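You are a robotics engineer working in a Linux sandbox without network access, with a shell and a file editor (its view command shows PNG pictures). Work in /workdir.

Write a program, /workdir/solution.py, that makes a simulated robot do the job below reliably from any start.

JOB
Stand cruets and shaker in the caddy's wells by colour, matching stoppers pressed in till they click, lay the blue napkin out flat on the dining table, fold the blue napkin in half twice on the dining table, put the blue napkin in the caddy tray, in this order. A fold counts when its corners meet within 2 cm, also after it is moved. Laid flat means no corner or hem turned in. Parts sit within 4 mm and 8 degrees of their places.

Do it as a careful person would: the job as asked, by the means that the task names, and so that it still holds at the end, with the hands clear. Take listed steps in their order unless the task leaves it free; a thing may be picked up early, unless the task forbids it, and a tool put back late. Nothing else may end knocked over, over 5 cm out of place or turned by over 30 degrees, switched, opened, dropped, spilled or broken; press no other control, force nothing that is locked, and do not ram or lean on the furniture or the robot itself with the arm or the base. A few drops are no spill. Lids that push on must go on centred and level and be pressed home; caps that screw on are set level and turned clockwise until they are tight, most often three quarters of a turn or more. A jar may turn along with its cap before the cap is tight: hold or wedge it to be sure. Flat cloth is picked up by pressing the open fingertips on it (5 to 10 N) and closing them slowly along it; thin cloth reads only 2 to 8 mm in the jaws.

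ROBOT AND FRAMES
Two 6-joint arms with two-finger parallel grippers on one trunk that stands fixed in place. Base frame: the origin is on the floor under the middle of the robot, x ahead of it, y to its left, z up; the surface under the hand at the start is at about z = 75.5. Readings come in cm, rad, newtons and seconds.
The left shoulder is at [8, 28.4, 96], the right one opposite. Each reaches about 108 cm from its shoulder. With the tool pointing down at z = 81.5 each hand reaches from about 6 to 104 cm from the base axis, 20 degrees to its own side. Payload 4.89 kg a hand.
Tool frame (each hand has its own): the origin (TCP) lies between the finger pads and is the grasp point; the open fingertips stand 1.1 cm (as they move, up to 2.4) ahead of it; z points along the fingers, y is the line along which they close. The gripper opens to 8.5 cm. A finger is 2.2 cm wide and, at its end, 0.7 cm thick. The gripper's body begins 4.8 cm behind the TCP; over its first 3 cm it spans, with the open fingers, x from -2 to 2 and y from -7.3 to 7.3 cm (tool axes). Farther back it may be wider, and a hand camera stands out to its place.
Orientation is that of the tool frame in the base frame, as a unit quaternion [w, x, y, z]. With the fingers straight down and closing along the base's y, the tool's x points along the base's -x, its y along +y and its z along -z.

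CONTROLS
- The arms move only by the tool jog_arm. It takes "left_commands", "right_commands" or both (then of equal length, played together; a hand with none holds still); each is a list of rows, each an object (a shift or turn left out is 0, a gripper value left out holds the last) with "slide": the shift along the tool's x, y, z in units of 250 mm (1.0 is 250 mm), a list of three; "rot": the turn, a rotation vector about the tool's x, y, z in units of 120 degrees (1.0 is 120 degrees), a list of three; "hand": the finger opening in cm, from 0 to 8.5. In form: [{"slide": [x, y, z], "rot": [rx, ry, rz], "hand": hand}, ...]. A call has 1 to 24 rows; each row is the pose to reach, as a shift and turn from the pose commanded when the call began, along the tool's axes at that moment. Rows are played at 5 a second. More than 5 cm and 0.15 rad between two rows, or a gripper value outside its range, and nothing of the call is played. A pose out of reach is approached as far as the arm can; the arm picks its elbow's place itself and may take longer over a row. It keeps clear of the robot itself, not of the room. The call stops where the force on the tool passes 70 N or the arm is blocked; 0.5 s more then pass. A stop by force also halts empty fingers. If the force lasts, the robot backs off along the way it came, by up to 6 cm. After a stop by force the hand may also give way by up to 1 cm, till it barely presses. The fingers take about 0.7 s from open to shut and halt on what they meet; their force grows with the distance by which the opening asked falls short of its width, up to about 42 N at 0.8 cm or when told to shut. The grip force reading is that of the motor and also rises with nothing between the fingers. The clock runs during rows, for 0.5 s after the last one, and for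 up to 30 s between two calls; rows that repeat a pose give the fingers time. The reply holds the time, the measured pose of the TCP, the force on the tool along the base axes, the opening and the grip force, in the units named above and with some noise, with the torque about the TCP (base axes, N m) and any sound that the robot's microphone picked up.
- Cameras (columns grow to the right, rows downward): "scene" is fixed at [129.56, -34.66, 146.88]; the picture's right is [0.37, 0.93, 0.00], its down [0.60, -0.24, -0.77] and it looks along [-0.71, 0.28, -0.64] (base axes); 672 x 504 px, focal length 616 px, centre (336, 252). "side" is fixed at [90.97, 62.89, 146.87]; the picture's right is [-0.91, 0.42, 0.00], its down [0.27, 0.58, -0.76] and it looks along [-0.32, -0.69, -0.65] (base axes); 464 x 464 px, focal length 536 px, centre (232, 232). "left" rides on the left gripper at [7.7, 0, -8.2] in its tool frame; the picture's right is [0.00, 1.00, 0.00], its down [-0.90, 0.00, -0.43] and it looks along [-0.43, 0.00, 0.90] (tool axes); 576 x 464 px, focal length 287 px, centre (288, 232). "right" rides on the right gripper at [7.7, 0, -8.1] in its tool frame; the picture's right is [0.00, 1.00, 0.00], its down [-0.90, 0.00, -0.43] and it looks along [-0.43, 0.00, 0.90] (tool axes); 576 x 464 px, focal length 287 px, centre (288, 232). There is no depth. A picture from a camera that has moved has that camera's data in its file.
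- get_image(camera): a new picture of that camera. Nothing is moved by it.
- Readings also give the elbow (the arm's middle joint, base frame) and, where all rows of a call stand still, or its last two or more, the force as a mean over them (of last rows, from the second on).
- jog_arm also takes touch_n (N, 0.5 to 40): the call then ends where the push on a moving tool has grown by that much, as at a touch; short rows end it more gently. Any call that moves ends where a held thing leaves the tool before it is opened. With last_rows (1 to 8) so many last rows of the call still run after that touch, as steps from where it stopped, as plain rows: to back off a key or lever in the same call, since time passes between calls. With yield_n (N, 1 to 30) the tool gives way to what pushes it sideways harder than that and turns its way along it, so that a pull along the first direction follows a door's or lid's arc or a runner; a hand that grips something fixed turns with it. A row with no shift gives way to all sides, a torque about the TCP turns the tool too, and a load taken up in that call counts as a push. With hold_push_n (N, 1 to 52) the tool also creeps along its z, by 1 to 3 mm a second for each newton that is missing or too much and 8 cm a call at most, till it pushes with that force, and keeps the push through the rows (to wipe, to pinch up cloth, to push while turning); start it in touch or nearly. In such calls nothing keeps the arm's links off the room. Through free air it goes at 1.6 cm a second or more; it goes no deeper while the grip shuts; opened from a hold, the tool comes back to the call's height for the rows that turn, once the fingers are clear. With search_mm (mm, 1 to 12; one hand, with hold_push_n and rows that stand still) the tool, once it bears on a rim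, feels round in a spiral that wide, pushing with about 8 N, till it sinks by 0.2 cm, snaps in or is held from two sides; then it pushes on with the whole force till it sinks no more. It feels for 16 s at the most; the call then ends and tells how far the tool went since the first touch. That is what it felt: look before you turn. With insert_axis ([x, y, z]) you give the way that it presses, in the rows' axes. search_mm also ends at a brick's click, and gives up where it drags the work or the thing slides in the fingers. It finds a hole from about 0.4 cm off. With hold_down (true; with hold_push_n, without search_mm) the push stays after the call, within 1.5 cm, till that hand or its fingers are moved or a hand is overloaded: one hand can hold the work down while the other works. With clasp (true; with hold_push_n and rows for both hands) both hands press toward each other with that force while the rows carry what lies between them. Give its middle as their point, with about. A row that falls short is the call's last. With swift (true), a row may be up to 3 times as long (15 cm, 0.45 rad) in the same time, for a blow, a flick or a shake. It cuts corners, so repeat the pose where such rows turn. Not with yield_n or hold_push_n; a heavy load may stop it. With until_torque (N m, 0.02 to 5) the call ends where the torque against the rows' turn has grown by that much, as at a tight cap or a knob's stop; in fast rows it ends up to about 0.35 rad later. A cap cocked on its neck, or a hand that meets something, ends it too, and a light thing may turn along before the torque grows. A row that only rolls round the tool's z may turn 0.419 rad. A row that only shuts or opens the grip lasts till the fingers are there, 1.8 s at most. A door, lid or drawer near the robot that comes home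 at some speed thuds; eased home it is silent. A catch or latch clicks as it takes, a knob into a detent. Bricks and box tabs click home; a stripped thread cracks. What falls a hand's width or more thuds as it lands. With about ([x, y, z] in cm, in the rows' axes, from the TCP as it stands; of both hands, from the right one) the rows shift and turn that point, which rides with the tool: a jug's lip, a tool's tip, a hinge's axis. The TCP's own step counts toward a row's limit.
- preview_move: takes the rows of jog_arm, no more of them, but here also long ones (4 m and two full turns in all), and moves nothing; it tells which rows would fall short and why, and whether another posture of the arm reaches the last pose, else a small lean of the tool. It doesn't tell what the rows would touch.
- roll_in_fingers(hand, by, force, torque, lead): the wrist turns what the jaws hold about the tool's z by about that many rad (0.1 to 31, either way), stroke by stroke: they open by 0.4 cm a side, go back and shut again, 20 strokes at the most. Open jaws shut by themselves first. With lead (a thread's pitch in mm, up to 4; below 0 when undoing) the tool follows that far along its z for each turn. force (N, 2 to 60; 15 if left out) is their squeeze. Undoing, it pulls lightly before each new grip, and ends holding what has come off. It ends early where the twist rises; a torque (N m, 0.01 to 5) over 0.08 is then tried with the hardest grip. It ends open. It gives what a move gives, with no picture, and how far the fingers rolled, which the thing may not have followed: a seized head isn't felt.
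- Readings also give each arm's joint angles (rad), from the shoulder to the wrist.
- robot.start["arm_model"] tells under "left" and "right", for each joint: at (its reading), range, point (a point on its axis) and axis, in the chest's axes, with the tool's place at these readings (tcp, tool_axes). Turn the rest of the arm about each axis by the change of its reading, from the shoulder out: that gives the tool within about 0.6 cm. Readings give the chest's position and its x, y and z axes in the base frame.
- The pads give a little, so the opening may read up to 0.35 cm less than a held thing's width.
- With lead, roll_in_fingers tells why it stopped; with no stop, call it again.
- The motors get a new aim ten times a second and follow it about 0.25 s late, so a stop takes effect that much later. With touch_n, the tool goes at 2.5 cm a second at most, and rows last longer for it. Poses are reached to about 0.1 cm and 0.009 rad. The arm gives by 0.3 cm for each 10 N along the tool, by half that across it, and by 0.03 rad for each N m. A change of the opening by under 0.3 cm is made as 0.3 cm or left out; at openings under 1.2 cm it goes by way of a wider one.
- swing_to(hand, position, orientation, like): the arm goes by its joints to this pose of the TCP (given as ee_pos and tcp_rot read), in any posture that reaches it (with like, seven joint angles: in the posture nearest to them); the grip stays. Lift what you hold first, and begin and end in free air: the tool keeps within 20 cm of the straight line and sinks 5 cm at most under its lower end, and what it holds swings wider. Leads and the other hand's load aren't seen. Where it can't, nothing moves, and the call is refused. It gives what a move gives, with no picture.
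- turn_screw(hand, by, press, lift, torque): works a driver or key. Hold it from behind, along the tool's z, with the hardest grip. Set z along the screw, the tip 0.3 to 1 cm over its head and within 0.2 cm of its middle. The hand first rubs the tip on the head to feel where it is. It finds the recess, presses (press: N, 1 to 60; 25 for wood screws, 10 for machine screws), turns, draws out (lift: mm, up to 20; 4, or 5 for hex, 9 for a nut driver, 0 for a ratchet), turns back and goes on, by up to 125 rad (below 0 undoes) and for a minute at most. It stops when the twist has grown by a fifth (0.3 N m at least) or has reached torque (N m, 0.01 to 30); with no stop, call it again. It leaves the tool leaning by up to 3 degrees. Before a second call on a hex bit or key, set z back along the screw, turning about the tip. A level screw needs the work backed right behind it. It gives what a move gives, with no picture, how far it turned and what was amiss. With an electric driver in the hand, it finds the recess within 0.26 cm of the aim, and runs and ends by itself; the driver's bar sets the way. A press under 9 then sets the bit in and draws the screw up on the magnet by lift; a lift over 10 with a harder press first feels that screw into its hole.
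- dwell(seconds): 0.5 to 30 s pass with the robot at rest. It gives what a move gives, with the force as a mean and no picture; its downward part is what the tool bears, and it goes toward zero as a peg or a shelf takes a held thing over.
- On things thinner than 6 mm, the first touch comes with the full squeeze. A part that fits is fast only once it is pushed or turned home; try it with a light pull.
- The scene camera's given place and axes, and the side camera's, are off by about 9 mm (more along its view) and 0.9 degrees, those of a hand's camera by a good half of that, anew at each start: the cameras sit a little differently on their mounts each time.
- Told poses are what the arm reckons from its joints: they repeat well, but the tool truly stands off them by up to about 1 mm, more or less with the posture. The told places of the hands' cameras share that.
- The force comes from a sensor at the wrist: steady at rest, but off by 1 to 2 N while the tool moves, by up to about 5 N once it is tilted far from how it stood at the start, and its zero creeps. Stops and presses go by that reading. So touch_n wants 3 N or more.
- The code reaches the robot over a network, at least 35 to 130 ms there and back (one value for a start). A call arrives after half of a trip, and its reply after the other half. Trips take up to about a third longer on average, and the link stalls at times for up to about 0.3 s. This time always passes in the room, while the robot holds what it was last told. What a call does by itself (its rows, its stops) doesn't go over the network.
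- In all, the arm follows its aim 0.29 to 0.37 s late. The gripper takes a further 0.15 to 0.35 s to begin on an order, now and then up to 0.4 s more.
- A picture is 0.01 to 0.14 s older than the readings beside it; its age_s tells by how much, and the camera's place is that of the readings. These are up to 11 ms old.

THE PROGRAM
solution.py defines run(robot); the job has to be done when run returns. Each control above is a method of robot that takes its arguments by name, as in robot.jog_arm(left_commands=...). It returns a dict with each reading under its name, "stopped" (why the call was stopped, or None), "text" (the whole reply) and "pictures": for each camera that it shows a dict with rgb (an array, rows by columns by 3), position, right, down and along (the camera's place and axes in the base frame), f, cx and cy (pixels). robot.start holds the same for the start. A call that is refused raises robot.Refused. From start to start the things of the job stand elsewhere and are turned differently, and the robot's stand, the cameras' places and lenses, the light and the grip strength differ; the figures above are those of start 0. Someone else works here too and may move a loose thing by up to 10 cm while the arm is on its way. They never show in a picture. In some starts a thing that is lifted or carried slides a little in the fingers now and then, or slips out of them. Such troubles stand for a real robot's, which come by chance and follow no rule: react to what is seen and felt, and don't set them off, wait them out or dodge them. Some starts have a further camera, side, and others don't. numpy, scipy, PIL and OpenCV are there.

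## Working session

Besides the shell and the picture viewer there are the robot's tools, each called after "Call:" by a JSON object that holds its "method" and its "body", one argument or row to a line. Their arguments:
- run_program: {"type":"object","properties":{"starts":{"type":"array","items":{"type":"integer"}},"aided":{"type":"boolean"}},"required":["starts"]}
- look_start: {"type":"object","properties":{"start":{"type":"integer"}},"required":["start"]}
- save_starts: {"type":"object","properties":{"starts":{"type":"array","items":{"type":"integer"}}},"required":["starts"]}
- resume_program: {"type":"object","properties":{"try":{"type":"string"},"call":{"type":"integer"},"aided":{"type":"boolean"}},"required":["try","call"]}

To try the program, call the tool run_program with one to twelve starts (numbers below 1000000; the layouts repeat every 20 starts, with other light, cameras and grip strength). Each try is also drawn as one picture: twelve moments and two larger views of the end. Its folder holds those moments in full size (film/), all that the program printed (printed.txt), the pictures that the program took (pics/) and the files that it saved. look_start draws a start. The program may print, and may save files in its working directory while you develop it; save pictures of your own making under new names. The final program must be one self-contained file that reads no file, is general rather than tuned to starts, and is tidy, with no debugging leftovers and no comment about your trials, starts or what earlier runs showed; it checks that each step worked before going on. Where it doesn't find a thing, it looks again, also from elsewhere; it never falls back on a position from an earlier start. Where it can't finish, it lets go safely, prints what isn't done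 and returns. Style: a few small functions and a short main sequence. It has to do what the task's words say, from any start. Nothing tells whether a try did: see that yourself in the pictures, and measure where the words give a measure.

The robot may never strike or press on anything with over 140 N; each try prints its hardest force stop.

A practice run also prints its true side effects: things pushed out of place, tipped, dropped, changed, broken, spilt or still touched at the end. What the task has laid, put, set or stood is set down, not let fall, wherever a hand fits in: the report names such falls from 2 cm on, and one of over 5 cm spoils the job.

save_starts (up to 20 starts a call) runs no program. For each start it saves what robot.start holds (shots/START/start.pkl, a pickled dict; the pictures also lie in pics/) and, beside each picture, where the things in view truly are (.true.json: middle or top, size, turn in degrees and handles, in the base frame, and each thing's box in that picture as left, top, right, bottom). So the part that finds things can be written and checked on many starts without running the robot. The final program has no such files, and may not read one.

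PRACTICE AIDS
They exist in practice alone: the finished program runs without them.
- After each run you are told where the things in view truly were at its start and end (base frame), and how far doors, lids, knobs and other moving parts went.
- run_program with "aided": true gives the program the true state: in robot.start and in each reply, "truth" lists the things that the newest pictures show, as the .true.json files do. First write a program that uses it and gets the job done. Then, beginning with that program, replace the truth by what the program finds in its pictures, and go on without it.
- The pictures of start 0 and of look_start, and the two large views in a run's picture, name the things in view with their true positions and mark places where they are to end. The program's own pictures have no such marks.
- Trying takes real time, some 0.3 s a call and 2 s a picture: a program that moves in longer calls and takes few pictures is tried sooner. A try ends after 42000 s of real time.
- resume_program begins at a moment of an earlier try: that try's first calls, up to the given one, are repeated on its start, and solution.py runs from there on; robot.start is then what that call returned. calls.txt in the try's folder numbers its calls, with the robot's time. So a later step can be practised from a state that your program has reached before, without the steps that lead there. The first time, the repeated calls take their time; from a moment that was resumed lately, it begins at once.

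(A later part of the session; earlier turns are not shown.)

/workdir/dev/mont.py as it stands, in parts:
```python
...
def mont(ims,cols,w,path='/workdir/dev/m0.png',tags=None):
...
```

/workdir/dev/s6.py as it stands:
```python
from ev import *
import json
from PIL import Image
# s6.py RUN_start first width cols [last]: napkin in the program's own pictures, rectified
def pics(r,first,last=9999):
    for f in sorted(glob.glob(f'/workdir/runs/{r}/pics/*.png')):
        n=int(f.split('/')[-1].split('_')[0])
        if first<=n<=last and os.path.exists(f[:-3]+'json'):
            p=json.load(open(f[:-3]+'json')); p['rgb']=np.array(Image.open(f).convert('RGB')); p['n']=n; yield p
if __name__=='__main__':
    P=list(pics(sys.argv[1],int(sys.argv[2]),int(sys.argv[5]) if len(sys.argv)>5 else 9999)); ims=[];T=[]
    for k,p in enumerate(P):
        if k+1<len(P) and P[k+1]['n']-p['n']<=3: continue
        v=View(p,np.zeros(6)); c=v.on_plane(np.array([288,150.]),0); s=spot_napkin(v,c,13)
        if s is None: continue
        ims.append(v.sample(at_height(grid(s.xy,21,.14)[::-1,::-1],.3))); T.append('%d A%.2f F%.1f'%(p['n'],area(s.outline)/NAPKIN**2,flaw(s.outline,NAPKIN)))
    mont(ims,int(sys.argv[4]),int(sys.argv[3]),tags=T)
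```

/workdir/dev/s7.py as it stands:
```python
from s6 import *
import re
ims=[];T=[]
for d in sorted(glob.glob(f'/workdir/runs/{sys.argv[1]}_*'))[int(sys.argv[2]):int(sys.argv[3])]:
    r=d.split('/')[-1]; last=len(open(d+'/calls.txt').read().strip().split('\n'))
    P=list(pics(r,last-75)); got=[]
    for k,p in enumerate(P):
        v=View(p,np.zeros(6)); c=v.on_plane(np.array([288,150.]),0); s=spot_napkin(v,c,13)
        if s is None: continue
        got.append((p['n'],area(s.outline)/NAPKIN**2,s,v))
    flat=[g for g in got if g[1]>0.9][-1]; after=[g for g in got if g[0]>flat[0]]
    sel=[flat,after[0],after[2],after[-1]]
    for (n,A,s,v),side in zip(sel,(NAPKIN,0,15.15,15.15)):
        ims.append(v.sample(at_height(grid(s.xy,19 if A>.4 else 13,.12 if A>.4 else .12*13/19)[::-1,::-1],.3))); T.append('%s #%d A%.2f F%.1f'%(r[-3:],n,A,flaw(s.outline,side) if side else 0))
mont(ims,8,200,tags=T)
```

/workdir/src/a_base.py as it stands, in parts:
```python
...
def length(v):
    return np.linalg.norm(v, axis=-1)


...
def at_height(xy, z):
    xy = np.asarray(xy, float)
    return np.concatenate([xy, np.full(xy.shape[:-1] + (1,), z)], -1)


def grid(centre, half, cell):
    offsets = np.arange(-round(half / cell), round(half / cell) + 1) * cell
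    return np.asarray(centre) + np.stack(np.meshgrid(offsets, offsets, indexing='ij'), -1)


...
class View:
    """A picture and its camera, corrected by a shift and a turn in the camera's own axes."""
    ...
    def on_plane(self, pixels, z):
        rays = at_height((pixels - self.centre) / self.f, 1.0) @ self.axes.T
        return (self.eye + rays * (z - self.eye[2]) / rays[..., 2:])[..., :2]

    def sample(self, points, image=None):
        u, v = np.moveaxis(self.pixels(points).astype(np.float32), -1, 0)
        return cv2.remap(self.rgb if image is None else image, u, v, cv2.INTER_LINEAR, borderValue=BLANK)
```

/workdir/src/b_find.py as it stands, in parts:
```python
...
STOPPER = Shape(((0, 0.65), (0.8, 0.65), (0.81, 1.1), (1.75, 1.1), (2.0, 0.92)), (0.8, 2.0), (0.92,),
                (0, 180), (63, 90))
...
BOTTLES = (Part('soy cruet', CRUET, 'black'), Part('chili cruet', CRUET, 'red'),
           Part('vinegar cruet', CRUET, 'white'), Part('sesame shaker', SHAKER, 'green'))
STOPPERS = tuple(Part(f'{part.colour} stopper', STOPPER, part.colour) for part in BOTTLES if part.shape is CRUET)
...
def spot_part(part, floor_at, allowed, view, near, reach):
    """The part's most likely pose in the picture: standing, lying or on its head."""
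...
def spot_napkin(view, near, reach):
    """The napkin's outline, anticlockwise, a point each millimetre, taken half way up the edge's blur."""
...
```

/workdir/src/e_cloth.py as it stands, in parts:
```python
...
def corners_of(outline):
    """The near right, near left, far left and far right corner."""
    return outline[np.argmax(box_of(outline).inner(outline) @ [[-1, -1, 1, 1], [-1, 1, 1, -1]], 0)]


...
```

Call:
{"method": "run_program", "body": {
  "starts": [222,225,227,228,230,233,236,239,341,449,563,677]
}}

```text
start 222: the program ran to its end; ended at 997 s after 411 calls; force stops 0; side effects: none; picture: runs/079_start222/film.png
truly, at the start (base frame, cm): table caddy middle [76.0, -36.0, 77.0], turned -90.0 degrees; soy cruet middle [74.6, 22.7, 80.0], turned -91.0 degrees; vinegar cruet middle [82.2, 31.7, 80.0], turned -91.0 degrees; chili cruet middle [82.1, 22.7, 80.0], turned -91.0 degrees; sesame shaker middle [74.7, 31.7, 79.2], turned -91.0 degrees; black stopper middle [67.2, 32.8, 77.0], turned -91.0 degrees; white stopper middle [67.1, 21.8, 77.0], turned -91.0 degrees; red stopper middle [67.2, 27.3, 77.0], turned -91.0 degrees; blue napkin middle [76.5, -2.9, 77.4], its own corners [[67.6, -9.1, 75.7], [70.0, -0.1, 75.6], [74.3, 11.3, 77.3], [87.2, -8.7, 75.6]], 33% lying open; dining table top [95.0, -5.0, 75.5], turned 90.0 degrees; caddy tray top [72.9, -36.0, 76.1], turned -90.0 degrees; yellow drying tray middle [74.2, 27.2, 76.0], turned -91.0 degrees
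truly, at the end (base frame, cm): table caddy middle [76.4, -35.6, 77.0], turned -94.0 degrees; soy cruet middle [87.1, -28.6, 80.1], turned -94.0 degrees; vinegar cruet middle [86.8, -33.7, 80.1], turned -96.0 degrees; chili cruet middle [86.4, -38.9, 80.1], turned -94.0 degrees; sesame shaker middle [86.1, -44.2, 79.3], turned -93.0 degrees; black stopper middle [87.1, -28.6, 84.3], turned -86.0 degrees; white stopper middle [86.8, -33.7, 84.3], turned -92.0 degrees; red stopper middle [86.4, -38.9, 84.3], turned -98.0 degrees; blue napkin middle [71.8, -36.5, 76.4], its own corners [[64.5, -42.7, 76.4], [64.7, -43.1, 76.2], [64.2, -43.0, 76.2], [65.0, -42.9, 76.5]], 26% lying open; dining table top [95.0, -5.0, 75.5], turned 90.0 degrees; caddy tray top [73.3, -35.4, 76.1], turned -94.0 degrees; yellow drying tray middle [74.2, 27.2, 76.0], turned -91.0 degrees

start 225: the program ran to its end; ended at 826 s after 363 calls; force stops 0; side effects: none; picture: runs/079_start225/film.png
truly, at the start (base frame, cm): table caddy middle [64.9, -42.2, 77.0], turned -93.0 degrees; soy cruet middle [63.0, 17.6, 80.0], turned -96.0 degrees; vinegar cruet middle [71.4, 25.8, 80.0], turned -96.0 degrees; chili cruet middle [70.5, 16.9, 80.0], turned -96.0 degrees; sesame shaker middle [63.9, 26.6, 79.2], turned -96.0 degrees; black stopper middle [56.5, 28.3, 77.0], turned -96.0 degrees; white stopper middle [55.4, 17.4, 77.0], turned -96.0 degrees; red stopper middle [56.0, 22.9, 77.0], turned -96.0 degrees; blue napkin middle [66.5, -7.9, 77.4], its own corners [[57.6, -14.1, 75.7], [60.0, -5.1, 75.6], [64.3, 6.3, 77.3], [77.2, -13.7, 75.6]], 33% lying open; dining table top [85.0, -10.0, 75.5], turned 90.0 degrees; caddy tray top [61.8, -42.1, 76.1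], turned -93.0 degrees; yellow drying tray middle [62.9, 22.2, 76.0], turned -96.0 degrees
truly, at the end (base frame, cm): table caddy middle [64.9, -42.2, 77.0], turned -93.0 degrees; soy cruet middle [75.6, -35.0, 80.1], turned -99.0 degrees; vinegar cruet middle [75.3, -40.2, 80.1], turned -98.0 degrees; chili cruet middle [75.0, -45.4, 80.1], turned -98.0 degrees; sesame shaker middle [74.8, -50.6, 79.3], turned -97.0 degrees; black stopper middle [75.6, -35.0, 84.3], turned -98.0 degrees; white stopper middle [75.3, -40.2, 84.3], turned -99.0 degrees; red stopper middle [75.0, -45.4, 84.3], turned -98.0 degrees; blue napkin middle [59.7, -43.2, 76.5], its own corners [[53.8, -49.3, 76.5], [53.5, -50.3, 76.3], [53.2, -50.4, 76.2], [53.5, -49.7, 76.6]], 26% lying open; dining table top [85.0, -10.0, 75.5], turned 90.0 degrees; caddy tray top [61.9, -42.1, 76.1], turned -93.0 degrees; yellow drying tray middle [62.9, 22.2, 76.0], turned -96.0 degrees

start 227: the program ran to its end; ended at 1020 s after 423 calls; force stops 0; side effects: none; picture: runs/079_start227/film.png
truly, at the start (base frame, cm): table caddy middle [69.8, -31.9, 77.0], turned -91.0 degrees; soy cruet middle [71.5, 26.7, 80.0], turned -86.0 degrees; vinegar cruet middle [78.4, 36.2, 80.0], turned -86.0 degrees; chili cruet middle [79.0, 27.2, 80.0], turned -86.0 degrees; sesame shaker middle [70.9, 35.7, 79.2], turned -86.0 degrees; black stopper middle [63.3, 36.2, 77.0], turned -86.0 degrees; white stopper middle [64.1, 25.2, 77.0], turned -86.0 degrees; red stopper middle [63.7, 30.7, 77.0], turned -86.0 degrees; blue napkin middle [71.5, 2.1, 77.4], its own corners [[62.6, -4.1, 75.7], [65.0, 4.9, 75.6], [69.3, 16.3, 77.3], [82.2, -3.7, 75.6]], 33% lying open; dining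 table top [90.0, 0.0, 75.5], turned 90.0 degrees; caddy tray top [66.7, -31.9, 76.1], turned -91.0 degrees; yellow drying tray middle [70.7, 31.2, 76.0], turned -86.0 degrees
truly, at the end (base frame, cm): table caddy middle [70.2, -31.3, 77.0], turned -96.0 degrees; soy cruet middle [81.2, -24.6, 80.1], turned -91.0 degrees; vinegar cruet middle [80.7, -29.8, 80.1], turned -89.0 degrees; chili cruet middle [80.2, -35.0, 80.1], turned -97.0 degrees; sesame shaker middle [79.6, -40.1, 79.3], turned -173.0 degrees; black stopper middle [81.2, -24.6, 84.3], turned -92.0 degrees; white stopper middle [80.7, -29.8, 84.3], turned -92.0 degrees; red stopper middle [80.2, -35.0, 84.3], turned -105.0 degrees; blue napkin middle [66.2, -32.0, 76.4], its own corners [[58.8, -37.7, 76.4], [58.4, -37.8, 76.2], [58.7, -37.9, 76.2], [58.8, -37.9, 77.0]], 26% lying open; dining table top [90.0, 0.0, 75.5], turned 90.0 degrees; caddy tray top [67.2, -31.0, 76.1], turned -96.0 degrees; yellow drying tray middle [70.7, 31.2, 76.0], turned -86.0 degrees

start 228: the program ran to its end; ended at 1105 s after 464 calls; force stops 0; side effects: none; picture: runs/079_start228/film.png
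truly, at the start (base frame, cm): table caddy middle [76.0, -41.0, 77.0], turned -90.0 degrees; soy cruet middle [76.2, 16.9, 80.0], turned -94.0 degrees; vinegar cruet middle [84.3, 25.4, 80.0], turned -94.0 degrees; chili cruet middle [83.7, 16.4, 80.0], turned -94.0 degrees; sesame shaker middle [76.8, 25.9, 79.2], turned -94.0 degrees; black stopper middle [69.3, 27.3, 77.0], turned -94.0 degrees; white stopper middle [68.7, 16.4, 77.0], turned -94.0 degrees; red stopper middle [69.0, 21.9, 77.0], turned -94.0 degrees; blue napkin middle [76.5, -7.9, 77.4], its own corners [[67.6, -14.1, 75.7], [70.0, -5.1, 75.6], [74.3, 6.3, 77.3], [87.2, -13.7, 75.6]], 33% lying open; dining table top [95.0, -10.0, 75.5], turned 90.0 degrees; caddy tray top [72.9, -41.0, 76.1], turned -90.0 degrees; yellow drying tray middle [76.0, 21.4, 76.0], turned -94.0 degrees
truly, at the end (base frame, cm): table caddy middle [76.0, -40.8, 77.0], turned -91.0 degrees; soy cruet middle [86.4, -33.2, 80.1], turned -95.0 degrees; vinegar cruet middle [86.3, -38.4, 80.1], turned -95.0 degrees; chili cruet middle [86.2, -43.6, 80.1], turned -99.0 degrees; sesame shaker middle [86.1, -48.8, 79.3], turned -100.0 degrees; black stopper middle [86.4, -33.2, 84.3], turned -105.0 degrees; white stopper middle [86.3, -38.4, 84.3], turned -94.0 degrees; red stopper middle [86.2, -43.6, 84.3], turned -96.0 degrees; blue napkin middle [72.1, -42.0, 76.4], its own corners [[65.0, -48.2, 76.5], [65.0, -48.2, 76.4], [65.1, -48.4, 76.2], [64.9, -48.4, 76.6]], 26% lying open; dining table top [95.0, -10.0, 75.5], turned 90.0 degrees; caddy tray top [72.9, -40.7, 76.1], turned -91.0 degrees; yellow drying tray middle [76.0, 21.4, 76.0], turned -94.0 degrees

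start 230: the program ran to its end; ended at 850 s after 376 calls; force stops 0; side effects: none; picture: runs/079_start230/film.png
truly, at the start (base frame, cm): table caddy middle [65.6, -37.1, 77.0], turned -93.0 degrees; soy cruet middle [62.7, 21.8, 80.0], turned -93.0 degrees; vinegar cruet middle [70.7, 30.4, 80.0], turned -93.0 degrees; chili cruet middle [70.2, 21.4, 80.0], turned -93.0 degrees; sesame shaker middle [63.2, 30.8, 79.2], turned -93.0 degrees; black stopper middle [55.8, 32.2, 77.0], turned -93.0 degrees; white stopper middle [55.2, 21.3, 77.0], turned -93.0 degrees; red stopper middle [55.5, 26.7, 77.0], turned -93.0 degrees; blue napkin middle [66.5, -2.9, 77.4], its own corners [[57.6, -9.1, 75.7], [60.0, -0.1, 75.6], [64.3, 11.3, 77.3], [77.2, -8.7, 75.6]], 33% lying open; dining table top [85.0, -5.0, 75.5], turned 90.0 degrees; caddy tray top [62.5, -37.0, 76.1], turned -93.0 degrees; yellow drying tray middle [62.5, 26.3, 76.0], turned -93.0 degrees
truly, at the end (base frame, cm): table caddy middle [65.6, -37.1, 77.0], turned -93.0 degrees; soy cruet middle [76.3, -29.9, 80.1], turned -97.0 degrees; vinegar cruet middle [75.9, -35.1, 80.1], turned -95.0 degrees; chili cruet middle [75.7, -40.3, 80.1], turned -96.0 degrees; sesame shaker middle [75.4, -45.6, 79.3], turned -97.0 degrees; black stopper middle [76.3, -29.9, 84.3], turned -96.0 degrees; white stopper middle [75.9, -35.1, 84.3], turned -124.0 degrees; red stopper middle [75.7, -40.3, 84.3], turned -96.0 degrees; blue napkin middle [61.1, -38.7, 76.5], its own corners [[52.8, -43.6, 76.4], [54.0, -44.4, 76.2], [53.9, -43.9, 76.2], [53.1, -44.2, 76.5]], 26% lying open; dining table top [85.0, -5.0, 75.5], turned 90.0 degrees; caddy tray top [62.5, -37.0, 76.1],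 turned -93.0 degrees; yellow drying tray middle [62.5, 26.3, 76.0], turned -93.0 degrees

start 233: the program ran to its end; ended at 1034 s after 425 calls; force stops 0; side effects: none; picture: runs/079_start233/film.png
truly, at the start (base frame, cm): table caddy middle [64.7, -46.7, 77.0], turned -91.0 degrees; soy cruet middle [65.7, 12.1, 80.0], turned -94.0 degrees; vinegar cruet middle [73.7, 20.6, 80.0], turned -94.0 degrees; chili cruet middle [73.2, 11.6, 80.0], turned -94.0 degrees; sesame shaker middle [66.2, 21.0, 79.2], turned -94.0 degrees; black stopper middle [58.8, 22.5, 77.0], turned -94.0 degrees; white stopper middle [58.1, 11.5, 77.0], turned -94.0 degrees; red stopper middle [58.5, 17.0, 77.0], turned -94.0 degrees; blue napkin middle [66.5, -12.8, 77.4], its own corners [[57.6, -19.1, 75.7], [60.0, -10.1, 75.6], [64.3, 1.4, 77.3], [77.2, -18.6, 75.6]], 33% lying open; dining table top [85.0, -15.0, 75.5], turned 90.0 degrees; caddy tray top [61.6, -46.6, 76.1], turned -91.0 degrees; yellow drying tray middle [65.5, 16.6, 76.0], turned -94.0 degrees
truly, at the end (base frame, cm): table caddy middle [64.8, -46.7, 77.0], turned -91.0 degrees; soy cruet middle [75.2, -39.2, 80.1], turned -93.0 degrees; vinegar cruet middle [75.1, -44.4, 80.1], turned -96.0 degrees; chili cruet middle [75.0, -49.6, 80.1], turned -95.0 degrees; sesame shaker middle [74.8, -54.8, 79.3], turned -96.0 degrees; black stopper middle [75.2, -39.2, 84.3], turned -95.0 degrees; white stopper middle [75.1, -44.4, 84.3], turned -94.0 degrees; red stopper middle [75.0, -49.6, 84.3], turned -94.0 degrees; blue napkin middle [60.7, -47.9, 76.4], its own corners [[53.9, -54.5, 76.3], [53.7, -54.2, 76.2], [53.9, -54.4, 76.2], [53.9, -54.9, 76.4]], 25% lying open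; dining table top [85.0, -15.0, 75.5], turned 90.0 degrees; caddy tray top [61.7, -46.7, 76.1], turned -91.0 degrees; yellow drying tray middle [65.5, 16.6, 76.0], turned -94.0 degrees

start 236: the program ran to its end; ended at 875 s after 354 calls; force stops 0; side effects: none; picture: runs/079_start236/film.png
truly, at the start (base frame, cm): table caddy middle [64.7, -42.5, 77.0], turned -85.0 degrees; soy cruet middle [65.3, 16.7, 80.0], turned -80.0 degrees; vinegar cruet middle [71.0, 26.9, 80.0], turned -80.0 degrees; chili cruet middle [72.7, 18.1, 80.0], turned -80.0 degrees; sesame shaker middle [63.7, 25.6, 79.2], turned -80.0 degrees; black stopper middle [56.1, 25.2, 77.0], turned -80.0 degrees; white stopper middle [58.1, 14.4, 77.0], turned -80.0 degrees; red stopper middle [57.1, 19.8, 77.0], turned -80.0 degrees; blue napkin middle [66.5, -7.9, 77.4], its own corners [[57.6, -14.1, 75.7], [60.0, -5.1, 75.6], [64.3, 6.3, 77.3], [77.2, -13.7, 75.6]], 33% lying open; dining table top [85.0, -10.0, 75.5], turned 90.0 degrees; caddy tray top [61.7, -42.8, 76.1], turned -85.0 degrees; yellow drying tray middle [64.0, 21.1, 76.0], turned -80.0 degrees
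truly, at the end (base frame, cm): table caddy middle [64.8, -42.1, 77.0], turned -85.0 degrees; soy cruet middle [74.2, -33.4, 80.1], turned -77.0 degrees; vinegar cruet middle [74.8, -38.6, 80.1], turned -77.0 degrees; chili cruet middle [75.3, -43.8, 80.1], turned -74.0 degrees; sesame shaker middle [75.8, -49.0, 79.3], turned -75.0 degrees; black stopper middle [74.2, -33.4, 84.3], turned -75.0 degrees; white stopper middle [74.8, -38.6, 84.3], turned -76.0 degrees; red stopper middle [75.3, -43.8, 84.3], turned -75.0 degrees; blue napkin middle [60.6, -44.2, 76.4], its own corners [[55.1, -51.9, 76.3], [54.8, -51.7, 76.3], [54.6, -51.8, 76.2], [55.1, -51.9, 76.6]], 26% lying open; dining table top [85.0, -10.0, 75.5], turned 90.0 degrees; caddy tray top [61.7, -42.4, 76.1], turned -85.0 degrees; yellow drying tray middle [64.0, 21.1, 76.0], turned -80.0 degrees

start 239: the program ran to its end; ended at 953 s after 409 calls; force stops 0; side effects: none; picture: runs/079_start239/film.png
truly, at the start (base frame, cm): table caddy middle [63.4, -37.4, 77.0], turned -95.0 degrees; soy cruet middle [65.3, 23.0, 80.0], turned -84.0 degrees; vinegar cruet middle [71.9, 32.7, 80.0], turned -84.0 degrees; chili cruet middle [72.8, 23.8, 80.0], turned -84.0 degrees; sesame shaker middle [64.5, 32.0, 79.2], turned -84.0 degrees; black stopper middle [56.9, 32.3, 77.0], turned -84.0 degrees; white stopper middle [58.0, 21.3, 77.0], turned -84.0 degrees; red stopper middle [57.4, 26.8, 77.0], turned -84.0 degrees; blue napkin middle [66.5, -2.9, 77.4], its own corners [[57.6, -9.1, 75.7], [60.0, -0.1, 75.6], [64.3, 11.3, 77.3], [77.2, -8.7, 75.6]], 33% lying open; dining table top [85.0, -5.0, 75.5], turned 90.0 degrees; caddy tray top [60.4, -37.1, 76.1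], turned -95.0 degrees; yellow drying tray middle [64.4, 27.5, 76.0], turned -84.0 degrees
truly, at the end (base frame, cm): table caddy middle [63.9, -37.2, 77.0], turned -96.0 degrees; soy cruet middle [74.9, -30.6, 80.1], turned -87.0 degrees; vinegar cruet middle [74.3, -35.7, 80.1], turned -89.0 degrees; chili cruet middle [73.8, -40.9, 80.1], turned -91.0 degrees; sesame shaker middle [73.2, -46.2, 79.3], turned -89.0 degrees; black stopper middle [74.9, -30.6, 84.3], turned -77.0 degrees; white stopper middle [74.3, -35.7, 84.3], turned -92.0 degrees; red stopper middle [73.8, -40.9, 84.3], turned -92.0 degrees; blue napkin middle [59.0, -38.5, 76.4], its own corners [[51.6, -44.6, 76.7], [51.6, -44.4, 76.6], [51.4, -44.3, 76.6], [52.2, -44.6, 76.8]], 26% lying open; dining table top [85.0, -5.0, 75.5], turned 90.0 degrees; caddy tray top [60.8, -36.9, 76.1], turned -96.0 degrees; yellow drying tray middle [64.4, 27.5, 76.0], turned -84.0 degrees

start 341: the program ran to its end; ended at 963 s after 402 calls; force stops 0; side effects: none; picture: runs/079_start341/film.png
truly, at the start (base frame, cm): table caddy middle [66.2, -32.2, 77.0], turned -87.0 degrees; soy cruet middle [66.9, 27.5, 80.0], turned -94.0 degrees; vinegar cruet middle [75.1, 35.9, 80.0], turned -94.0 degrees; chili cruet middle [74.4, 26.9, 80.0], turned -94.0 degrees; sesame shaker middle [67.6, 36.5, 79.2], turned -94.0 degrees; black stopper middle [60.2, 38.0, 77.0], turned -94.0 degrees; white stopper middle [59.4, 27.0, 77.0], turned -94.0 degrees; red stopper middle [59.8, 32.5, 77.0], turned -94.0 degrees; blue napkin middle [66.5, 2.1, 77.4], its own corners [[57.6, -4.1, 75.7], [60.0, 4.9, 75.6], [64.3, 16.3, 77.3], [77.2, -3.7, 75.6]], 33% lying open; dining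 table top [85.0, 0.0, 75.5], turned 90.0 degrees; caddy tray top [63.1, -32.3, 76.1], turned -87.0 degrees; yellow drying tray middle [66.8, 32.0, 76.0], turned -94.0 degrees
truly, at the end (base frame, cm): table caddy middle [66.2, -32.1, 77.0], turned -87.0 degrees; soy cruet middle [76.0, -23.8, 80.1], turned -97.0 degrees; vinegar cruet middle [76.2, -29.0, 80.1], turned -97.0 degrees; chili cruet middle [76.5, -34.2, 80.1], turned -92.0 degrees; sesame shaker middle [76.8, -39.4, 79.3], turned -92.0 degrees; black stopper middle [76.0, -23.8, 84.3], turned -101.0 degrees; white stopper middle [76.2, -29.0, 84.3], turned -91.0 degrees; red stopper middle [76.5, -34.2, 84.3], turned -89.0 degrees; blue napkin middle [61.8, -33.9, 76.4], its own corners [[55.5, -40.9, 76.4], [55.1, -40.8, 76.3], [55.4, -40.8, 76.2], [55.4, -40.9, 77.0]], 25% lying open; dining table top [85.0, 0.0, 75.5], turned 90.0 degrees; caddy tray top [63.1, -32.3, 76.1], turned -87.0 degrees; yellow drying tray middle [66.8, 32.0, 76.0], turned -94.0 degrees

start 449: the program ran to its end; ended at 835 s after 354 calls; force stops 0; side effects: none; picture: runs/079_start449/film.png
truly, at the start (base frame, cm): table caddy middle [64.9, -46.1, 77.0], turned -90.0 degrees; soy cruet middle [65.6, 12.5, 80.0], turned -87.0 degrees; vinegar cruet middle [72.7, 21.9, 80.0], turned -87.0 degrees; chili cruet middle [73.1, 12.9, 80.0], turned -87.0 degrees; sesame shaker middle [65.2, 21.5, 79.2], turned -87.0 degrees; black stopper middle [57.6, 22.1, 77.0], turned -87.0 degrees; white stopper middle [58.2, 11.1, 77.0], turned -87.0 degrees; red stopper middle [57.9, 16.6, 77.0], turned -87.0 degrees; blue napkin middle [66.5, -12.8, 77.4], its own corners [[57.6, -19.1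, 75.7], [60.0, -10.1, 75.6], [64.3, 1.4, 77.3], [77.2, -18.6, 75.6]], 33% lying open; dining table top [85.0, -15.0, 75.5], turned 90.0 degrees; caddy tray top [61.8, -46.1, 76.1], turned -90.0 degrees; yellow drying tray middle [64.9, 17.0, 76.0], turned -87.0 degrees
truly, at the end (base frame, cm): table caddy middle [64.9, -46.0, 77.0], turned -90.0 degrees; soy cruet middle [75.1, -38.2, 80.1], turned -73.0 degrees; vinegar cruet middle [75.1, -43.4, 80.1], turned -88.0 degrees; chili cruet middle [75.1, -48.7, 80.1], turned -87.0 degrees; sesame shaker middle [75.1, -53.9, 79.3], turned -88.0 degrees; black stopper middle [75.1, -38.2, 84.3], turned -88.0 degrees; white stopper middle [75.1, -43.4, 84.3], turned -90.0 degrees; red stopper middle [75.1, -48.7, 84.3], turned -72.0 degrees; blue napkin middle [60.2, -47.5, 76.4], its own corners [[53.1, -53.9, 76.3], [53.4, -54.0, 76.3], [53.1, -54.1, 76.2], [53.5, -54.0, 76.7]], 25% lying open; dining table top [85.0, -15.0, 75.5], turned 90.0 degrees; caddy tray top [61.8, -46.0, 76.1], turned -90.0 degrees; yellow drying tray middle [64.9, 17.0, 76.0], turned -87.0 degrees

start 563: the program ran to its end; ended at 953 s after 393 calls; force stops 0; side effects: none; picture: runs/079_start563/film.png
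truly, at the start (base frame, cm): table caddy middle [65.7, -36.7, 77.0], turned -91.0 degrees; soy cruet middle [63.9, 22.6, 80.0], turned -102.0 degrees; vinegar cruet middle [73.2, 29.8, 80.0], turned -102.0 degrees; chili cruet middle [71.3, 21.0, 80.0], turned -102.0 degrees; sesame shaker middle [65.8, 31.4, 79.2], turned -102.0 degrees; black stopper middle [58.7, 34.0, 77.0], turned -102.0 degrees; white stopper middle [56.4, 23.2, 77.0], turned -102.0 degrees; red stopper middle [57.6, 28.6, 77.0], turned -102.0 degrees; blue napkin middle [66.5, -2.9, 77.4], its own corners [[57.6, -9.1, 75.7], [60.0, -0.1, 75.6], [64.3, 11.3, 77.3], [77.2, -8.7, 75.6]], 33% lying open; dining table top [85.0, -5.0, 75.5], turned 90.0 degrees; caddy tray top [62.6, -36.6, 76.1], turned -91.0 degrees; yellow drying tray middle [64.4, 27.1, 76.0], turned -102.0 degrees
truly, at the end (base frame, cm): table caddy middle [65.7, -36.5, 77.0], turned -93.0 degrees; soy cruet middle [76.2, -29.2, 80.1], turned -104.0 degrees; vinegar cruet middle [76.1, -34.4, 80.1], turned -104.0 degrees; chili cruet middle [75.7, -39.7, 80.1], turned -103.0 degrees; sesame shaker middle [75.4, -44.7, 79.3], turned -105.0 degrees; black stopper middle [76.2, -29.2, 84.3], turned -106.0 degrees; white stopper middle [76.1, -34.4, 84.3], turned -107.0 degrees; red stopper middle [75.7, -39.7, 84.3], turned -104.0 degrees; blue napkin middle [61.5, -37.8, 76.5], its own corners [[55.1, -43.4, 76.7], [54.1, -43.2, 76.2], [54.2, -43.3, 76.2], [53.6, -43.1, 76.5]], 25% lying open; dining table top [85.0, -5.0, 75.5], turned 90.0 degrees; caddy tray top [62.6, -36.3, 76.1], turned -93.0 degrees; yellow drying tray middle [64.4, 27.1, 76.0], turned -102.0 degrees

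start 677: the program ran to its end; ended at 1037 s after 440 calls; force stops 0; side effects: none; picture: runs/079_start677/film.png
truly, at the start (base frame, cm): table caddy middle [66.7, -36.8, 77.0], turned -91.0 degrees; soy cruet middle [65.8, 22.6, 80.0], turned -92.0 degrees; vinegar cruet middle [73.6, 31.4, 80.0], turned -92.0 degrees; chili cruet middle [73.3, 22.4, 80.0], turned -92.0 degrees; sesame shaker middle [66.1, 31.6, 79.2], turned -92.0 degrees; black stopper middle [58.6, 32.9, 77.0], turned -92.0 degrees; white stopper middle [58.3, 21.9, 77.0], turned -92.0 degrees; red stopper middle [58.4, 27.4, 77.0], turned -92.0 degrees; blue napkin middle [66.5, -2.8, 77.4], its own corners [[57.6, -9.1, 75.7], [60.0, -0.1, 75.6], [64.3, 11.4, 77.3], [77.2, -8.6, 75.6]], 33% lying open; dining table top [85.0, -5.0, 75.5], turned 90.0 degrees; caddy tray top [63.6, -36.8, 76.1], turned -91.0 degrees; yellow drying tray middle [65.4, 27.1, 76.0], turned -92.0 degrees
truly, at the end (base frame, cm): table caddy middle [66.9, -36.7, 77.0], turned -91.0 degrees; soy cruet middle [77.2, -29.0, 80.1], turned -92.0 degrees; vinegar cruet middle [77.1, -34.3, 80.1], turned -92.0 degrees; chili cruet middle [77.1, -39.4, 80.1], turned -92.0 degrees; sesame shaker middle [76.9, -44.7, 79.3], turned -94.0 degrees; black stopper middle [77.2, -29.0, 84.3], turned -94.0 degrees; white stopper middle [77.1, -34.3, 84.3], turned -92.0 degrees; red stopper middle [77.1, -39.4, 84.3], turned -94.0 degrees; blue napkin middle [61.8, -38.9, 76.4], its own corners [[55.0, -45.3, 76.5], [54.9, -45.3, 76.5], [54.6, -45.3, 76.2], [55.3, -45.2, 76.7]], 26% lying open; dining table top [85.0, -5.0, 75.5], turned 90.0 degrees; caddy tray top [63.8, -36.7, 76.1],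 turned -91.0 degrees; yellow drying tray middle [65.4, 27.1, 76.0], turned -92.0 degrees
```

```bash
cd /workdir; cmp solution.py versions/v2.py && echo "solution.py is the build that was run"; cmp solution.py runs/079_start677/solution.py && echo same-as-run
for d in runs/079_*; do echo "$d printed:[$(cat $d/printed.txt | head -3)] dwells at: $(grep dwell $d/calls.txt | awk '{printf "%s(%ss) ", $1,$2}')"; done
cd dev; cat > t22.py <<'EOF'
import numpy as np, itertools
E={222:([73.3,-35.4],-94,[[64.5,-42.7,76.4],[64.7,-43.1,76.2],[64.2,-43.0,76.2],[65.0,-42.9,76.5]],[[87.1,-28.6],[86.8,-33.7],[86.4,-38.9],[86.1,-44.2]]),
225:([61.9,-42.1],-93,[[53.8,-49.3,76.5],[53.5,-50.3,76.3],[53.2,-50.4,76.2],[53.5,-49.7,76.6]],[[75.6,-35.0],[75.3,-40.2],[75.0,-45.4],[74.8,-50.6]]),
227:([67.2,-31.0],-96,[[58.8,-37.7,76.4],[58.4,-37.8,76.2],[58.7,-37.9,76.2],[58.8,-37.9,77.0]],[[81.2,-24.6],[80.7,-29.8],[80.2,-35.0],[79.6,-40.1]]),
228:([72.9,-40.7],-91,[[65.0,-48.2,76.5],[65.0,-48.2,76.4],[65.1,-48.4,76.2],[64.9,-48.4,76.6]],[[86.4,-33.2],[86.3,-38.4],[86.2,-43.6],[86.1,-48.8]]),
230:([62.5,-37.0],-93,[[52.8,-43.6,76.4],[54.0,-44.4,76.2],[53.9,-43.9,76.2],[53.1,-44.2,76.5]],[[76.3,-29.9],[75.9,-35.1],[75.7,-40.3],[75.4,-45.6]]),
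233:([61.7,-46.7],-91,[[53.9,-54.5,76.3],[53.7,-54.2,76.2],[53.9,-54.4,76.2],[53.9,-54.9,76.4]],[[75.2,-39.2],[75.1,-44.4],[75.0,-49.6],[74.8,-54.8]]),
236:([61.7,-42.4],-85,[[55.1,-51.9,76.3],[54.8,-51.7,76.3],[54.6,-51.8,76.2],[55.1,-51.9,76.6]],[[74.2,-33.4],[74.8,-38.6],[75.3,-43.8],[75.8,-49.0]]),
239:([60.8,-36.9],-96,[[51.6,-44.6,76.7],[51.6,-44.4,76.6],[51.4,-44.3,76.6],[52.2,-44.6,76.8]],[[74.9,-30.6],[74.3,-35.7],[73.8,-40.9],[73.2,-46.2]]),
341:([63.1,-32.3],-87,[[55.5,-40.9,76.4],[55.1,-40.8,76.3],[55.4,-40.8,76.2],[55.4,-40.9,77.0]],[[76.0,-23.8],[76.2,-29.0],[76.5,-34.2],[76.8,-39.4]]),
449:([61.8,-46.0],-90,[[53.1,-53.9,76.3],[53.4,-54.0,76.3],[53.1,-54.1,76.2],[53.5,-54.0,76.7]],[[75.1,-38.2],[75.1,-43.4],[75.1,-48.7],[75.1,-53.9]]),
563:([62.6,-36.3],-93,[[55.1,-43.4,76.7],[54.1,-43.2,76.2],[54.2,-43.3,76.2],[53.6,-43.1,76.5]],[[76.2,-29.2],[76.1,-34.4],[75.7,-39.7],[75.4,-44.7]]),
677:([63.8,-36.7],-91,[[55.0,-45.3,76.5],[54.9,-45.3,76.5],[54.6,-45.3,76.2],[55.3,-45.2,76.7]],[[77.2,-29.0],[77.1,-34.3],[77.1,-39.4],[76.9,-44.7]])}
for s,(c,a,K,B) in E.items():
    K=np.array(K); a=np.radians(a+90); R=np.array([[np.cos(a),np.sin(a)],[-np.sin(a),np.cos(a)]])
    W=np.array(c)+np.array([(13.3,5.2*k) for k in (1.5,.5,-.5,-1.5)])@R
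    print(s,'gap %.2f'%max(np.linalg.norm(p-q) for p,q in itertools.combinations(K,2)),'well off',np.linalg.norm(W-B,axis=1).round(2),'corners in tray axes',((K[:,:2]-c)@R.T).min(0).round(1))
EOF
python t22.py; python s7.py 079 0 12
```

```text
solution.py is the build that was run
same-as-run
runs/079_start222 printed:[] dwells at: 236(573.0s) 256(611.1s) 330(783.9s) 332(788.2s) 
runs/079_start225 printed:[] dwells at: 180(387.2s) 298(661.0s) 300(665.1s) 
runs/079_start227 printed:[] dwells at: 169(372.5s) 247(578.4s) 317(734.1s) 337(796.8s) 339(800.9s) 
runs/079_start228 printed:[] dwells at: 155(334.7s) 333(762.5s) 335(766.0s) 453(1086.0s) 
runs/079_start230 printed:[] dwells at: 107(221.1s) 286(626.5s) 304(666.9s) 306(671.0s) 365(831.4s) 
runs/079_start233 printed:[] dwells at: 194(444.0s) 299(704.6s) 301(708.3s) 414(1014.0s) 
runs/079_start236 printed:[] dwells at: 105(230.4s) 138(322.2s) 289(698.1s) 291(702.2s) 
runs/079_start239 printed:[] dwells at: 177(383.0s) 183(392.4s) 219(492.4s) 321(728.8s) 323(733.0s) 398(935.0s) 
runs/079_start341 printed:[] dwells at: 105(228.6s) 301(694.9s) 319(741.7s) 321(746.0s) 391(942.3s) 
runs/079_start449 printed:[] dwells at: 283(654.5s) 285(658.7s) 343(815.0s) 
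runs/079_start563 printed:[] dwells at: 168(393.0s) 320(761.6s) 322(765.8s) 
runs/079_start677 printed:[] dwells at: 295(662.4s) 314(708.7s) 316(712.9s) 429(1018.4s) 
222 gap 0.86 well off [0.05 0.06 0.03 0.12] corners in tray axes [-8.5 -8.3]
225 gap 1.29 well off [0.01 0.02 0.05 0.03] corners in tray axes [-8.3 -8.7]
227 gap 0.90 well off [0.05 0.   0.05 0.05] corners in tray axes [-8.  -7.8]
228 gap 0.45 well off [0.09 0.09 0.08 0.08] corners in tray axes [-7.9 -7.8]
230 gap 1.46 well off [0.11 0.02 0.05 0.12] corners in tray axes [-9.3 -7.8]
233 gap 0.75 well off [0.09 0.09 0.08 0.09] corners in tray axes [-7.9 -8.3]
236 gap 0.65 well off [0.1  0.09 0.13 0.17] corners in tray axes [-7.9 -8.9]
239 gap 0.88 well off [0.09 0.   0.05 0.15] corners in tray axes [-8.6 -8.6]
341 gap 0.81 well off [0.03 0.05 0.02 0.01] corners in tray axes [-8.4 -8.2]
449 gap 0.65 well off [0.  0.  0.1 0.1] corners in tray axes [-8.7 -8.1]
563 gap 1.54 well off [0.09 0.08 0.12 0.11] corners in tray axes [-8.6 -7.5]
677 gap 0.87 well off [0.14 0.05 0.14 0.07] corners in tray axes [-9.  -8.8]
```

View /workdir/dev/m0.png

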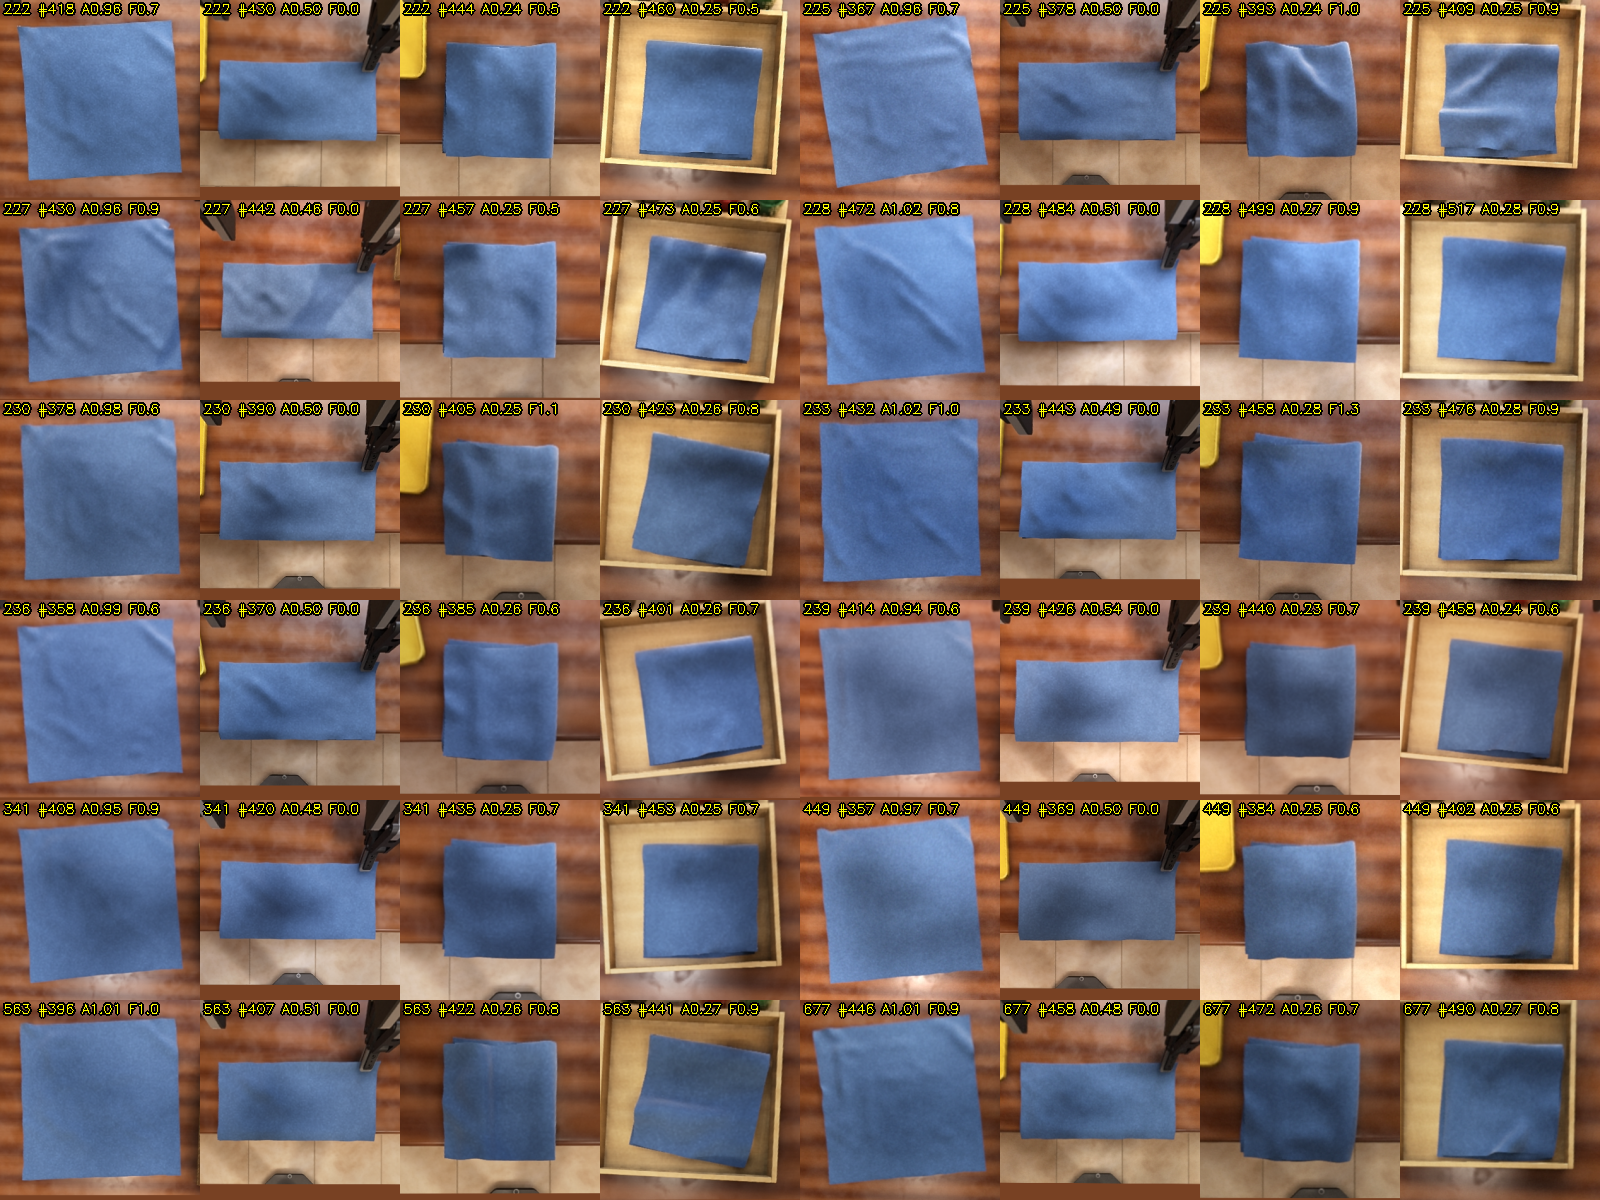

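View /workdir/runs/079_start228/film.png

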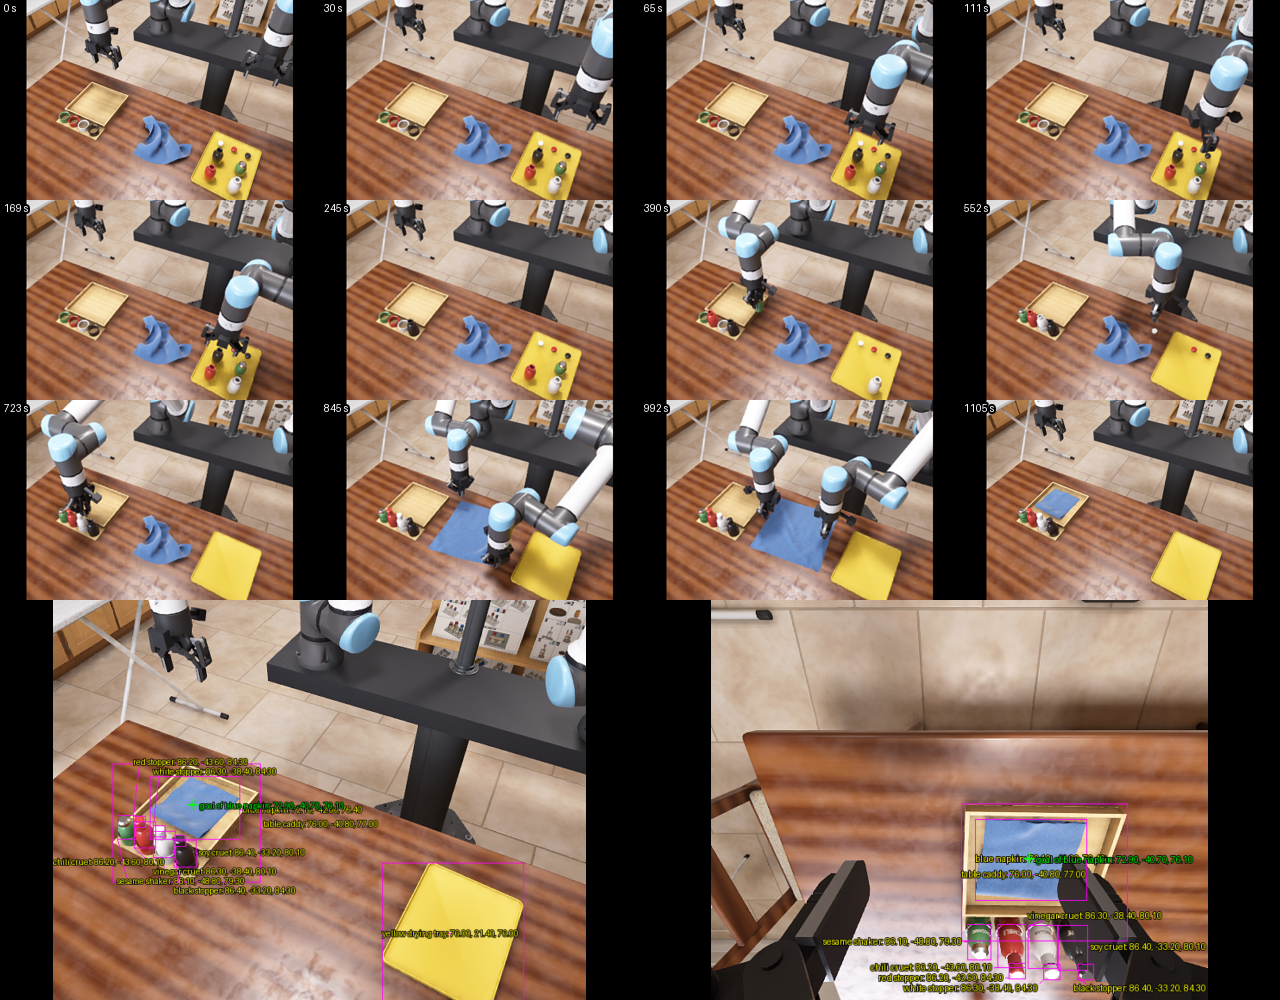

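```bash
cd /workdir/dev; cat > s8.py <<'EOF'
from s6 import *
ims=[];T=[]
for r,n in (('079_start227',430),('079_start341',408),('079_start239',414),('079_start228',472),('078_start204',418),('078_start212',395)):
    for p in list(pics(r,n-3,n))[-2:]:
        v=View(p,np.zeros(6)); c=v.on_plane(np.array([288,150.]),0); s=spot_napkin(v,c,13)
        k=corners_of(s.outline)[3]
        ims.append(v.sample(at_height(grid(k+(-1.5,1.5),5,.03)[::-1,::-1],.3))); T.append('%s #%d'%(r[-3:],p['n']))
mont(ims,6,250,tags=T)
EOF
python s8.py; cp m0.png m1.png
cat > s9.py <<'EOF'
from s6 import *
# for every try: pictures (one of each look) in which a bottle is best explained as lying
from multiprocessing import Pool
def one(d):
    r=d.split('/')[-1]; out=[]
    P=[p for p in pics(r,70)]
    for k,p in enumerate(P):
        if not (k+1<len(P) and P[k+1]['n']-p['n']<=3) : continue
        v=View(p,np.zeros(6))
        if not 19<v.eye[2]<25: continue
        c=v.on_plane(np.array([288,170.]),0)
        for part in BOTTLES+STOPPERS:
            if part.colour in ('black','white') and part.shape is STOPPER: pass
            s=spot_part(part,lambda xy:0.2,lambda view,xy:length(xy-c)<5,v,c,4)
            if s and s.tilt and s.score>0.33: out.append((p['n'],part.name,s.tilt,round(float(s.score),2)))
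    return r,out
if __name__=='__main__':
    D=sorted(glob.glob('/workdir/runs/07[89]_*'))
    with Pool(min(8,os.cpu_count())) as pool:
        for r,o in pool.imap(one,D): print(r,o,flush=True)
EOF
nproc; timeout 560 python s9.py | cut -c1-420
```

```text
2
078_start200 [(146, 'red stopper', 63, 0.37)]
078_start201 [(216, 'black stopper', 63, 0.47)]
078_start203 [(97, 'red stopper', 63, 0.35), (173, 'black stopper', 63, 0.52), (269, 'black stopper', 63, 0.36), (308, 'red stopper', 63, 0.36)]
078_start204 [(103, 'red stopper', 63, 0.34), (121, 'red stopper', 63, 0.33), (156, 'black stopper', 63, 0.34), (174, 'black stopper', 63, 0.57)]
078_start206 [(147, 'red stopper', 63, 0.38), (240, 'sesame shaker', 90, 0.41)]
078_start209 [(144, 'red stopper', 63, 0.39), (225, 'black stopper', 63, 0.49), (304, 'black stopper', 180, 0.35)]
078_start211 [(141, 'red stopper', 63, 0.38)]
078_start212 [(98, 'red stopper', 63, 0.34), (134, 'black stopper', 63, 0.35)]
078_start214 [(98, 'red stopper', 63, 0.4), (115, 'red stopper', 63, 0.34), (133, 'black stopper', 63, 0.38), (175, 'black stopper', 63, 0.51), (199, 'black stopper', 63, 0.33)]
078_start215 [(144, 'red stopper', 63, 0.35), (241, 'black stopper', 63, 0.35)]
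078_start217 [(99, 'black stopper', 63, 0.35), (139, 'red stopper', 63, 0.39), (155, 'red stopper', 63, 0.34), (206, 'black stopper', 63, 0.53), (231, 'black stopper', 63, 0.37), (269, 'black stopper', 63, 0.36)]
078_start218 [(100, 'black stopper', 63, 0.37), (142, 'red stopper', 63, 0.4)]
079_start222 [(141, 'red stopper', 63, 0.39), (157, 'red stopper', 63, 0.33), (324, 'red stopper', 63, 0.38)]
079_start225 [(100, 'red stopper', 63, 0.37), (117, 'red stopper', 63, 0.33), (135, 'black stopper', 63, 0.35), (196, 'black stopper', 63, 0.34), (262, 'black stopper', 63, 0.35)]
079_start227 [(123, 'black stopper', 63, 0.33), (142, 'red stopper', 63, 0.39), (158, 'red stopper', 63, 0.35), (179, 'white stopper', 90, 0.34), (286, 'black stopper', 63, 0.34), (360, 'soy cruet', 90, 0.34), (363, 'soy cruet', 90, 0.35)]
079_start228 [(102, 'black stopper', 63, 0.35), (145, 'red stopper', 63, 0.39), (207, 'black stopper', 63, 0.37)]
079_start230 [(143, 'red stopper', 63, 0.38), (160, 'red stopper', 63, 0.35), (255, 'black stopper', 63, 0.34)]
079_start233 [(112, 'red stopper', 63, 0.38), (197, 'black stopper', 63, 0.33), (245, 'black stopper', 63, 0.33), (266, 'black stopper', 63, 0.35)]
079_start236 [(103, 'black stopper', 63, 0.34), (120, 'black stopper', 63, 0.33), (142, 'red stopper', 63, 0.38)]
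079_start239 [(233, 'black stopper', 63, 0.47), (278, 'black stopper', 63, 0.38), (314, 'red stopper', 63, 0.4)]
079_start341 [(101, 'black stopper', 63, 0.34), (146, 'red stopper', 63, 0.4), (163, 'red stopper', 63, 0.34)]
```

```bash
cd /workdir/dev; cat > s10.py <<'EOF'
from s6 import *
# s10.py RUN_start first last cols width : close looks at parts, one picture per look
ims=[];T=[]
for r in sys.argv[1].split(','):
    P=list(pics(r,int(sys.argv[2]),int(sys.argv[3])))
    for k,p in enumerate(P):
        v=View(p,np.zeros(6))
        if not 19<v.eye[2]<25 or (k+1<len(P) and P[k+1]['n']-p['n']<=3 and 19<View(P[k+1],np.zeros(6)).eye[2]<25): continue
        ims.append(p['rgb'][40:300,158:418]); T.append('%s #%d'%(r[-3:],p['n']))
mont(ims,int(sys.argv[4]),int(sys.argv[5]),tags=T)
EOF
python s10.py 078_start206,079_start227 75 370 12 130
```

```text
(no output)
```

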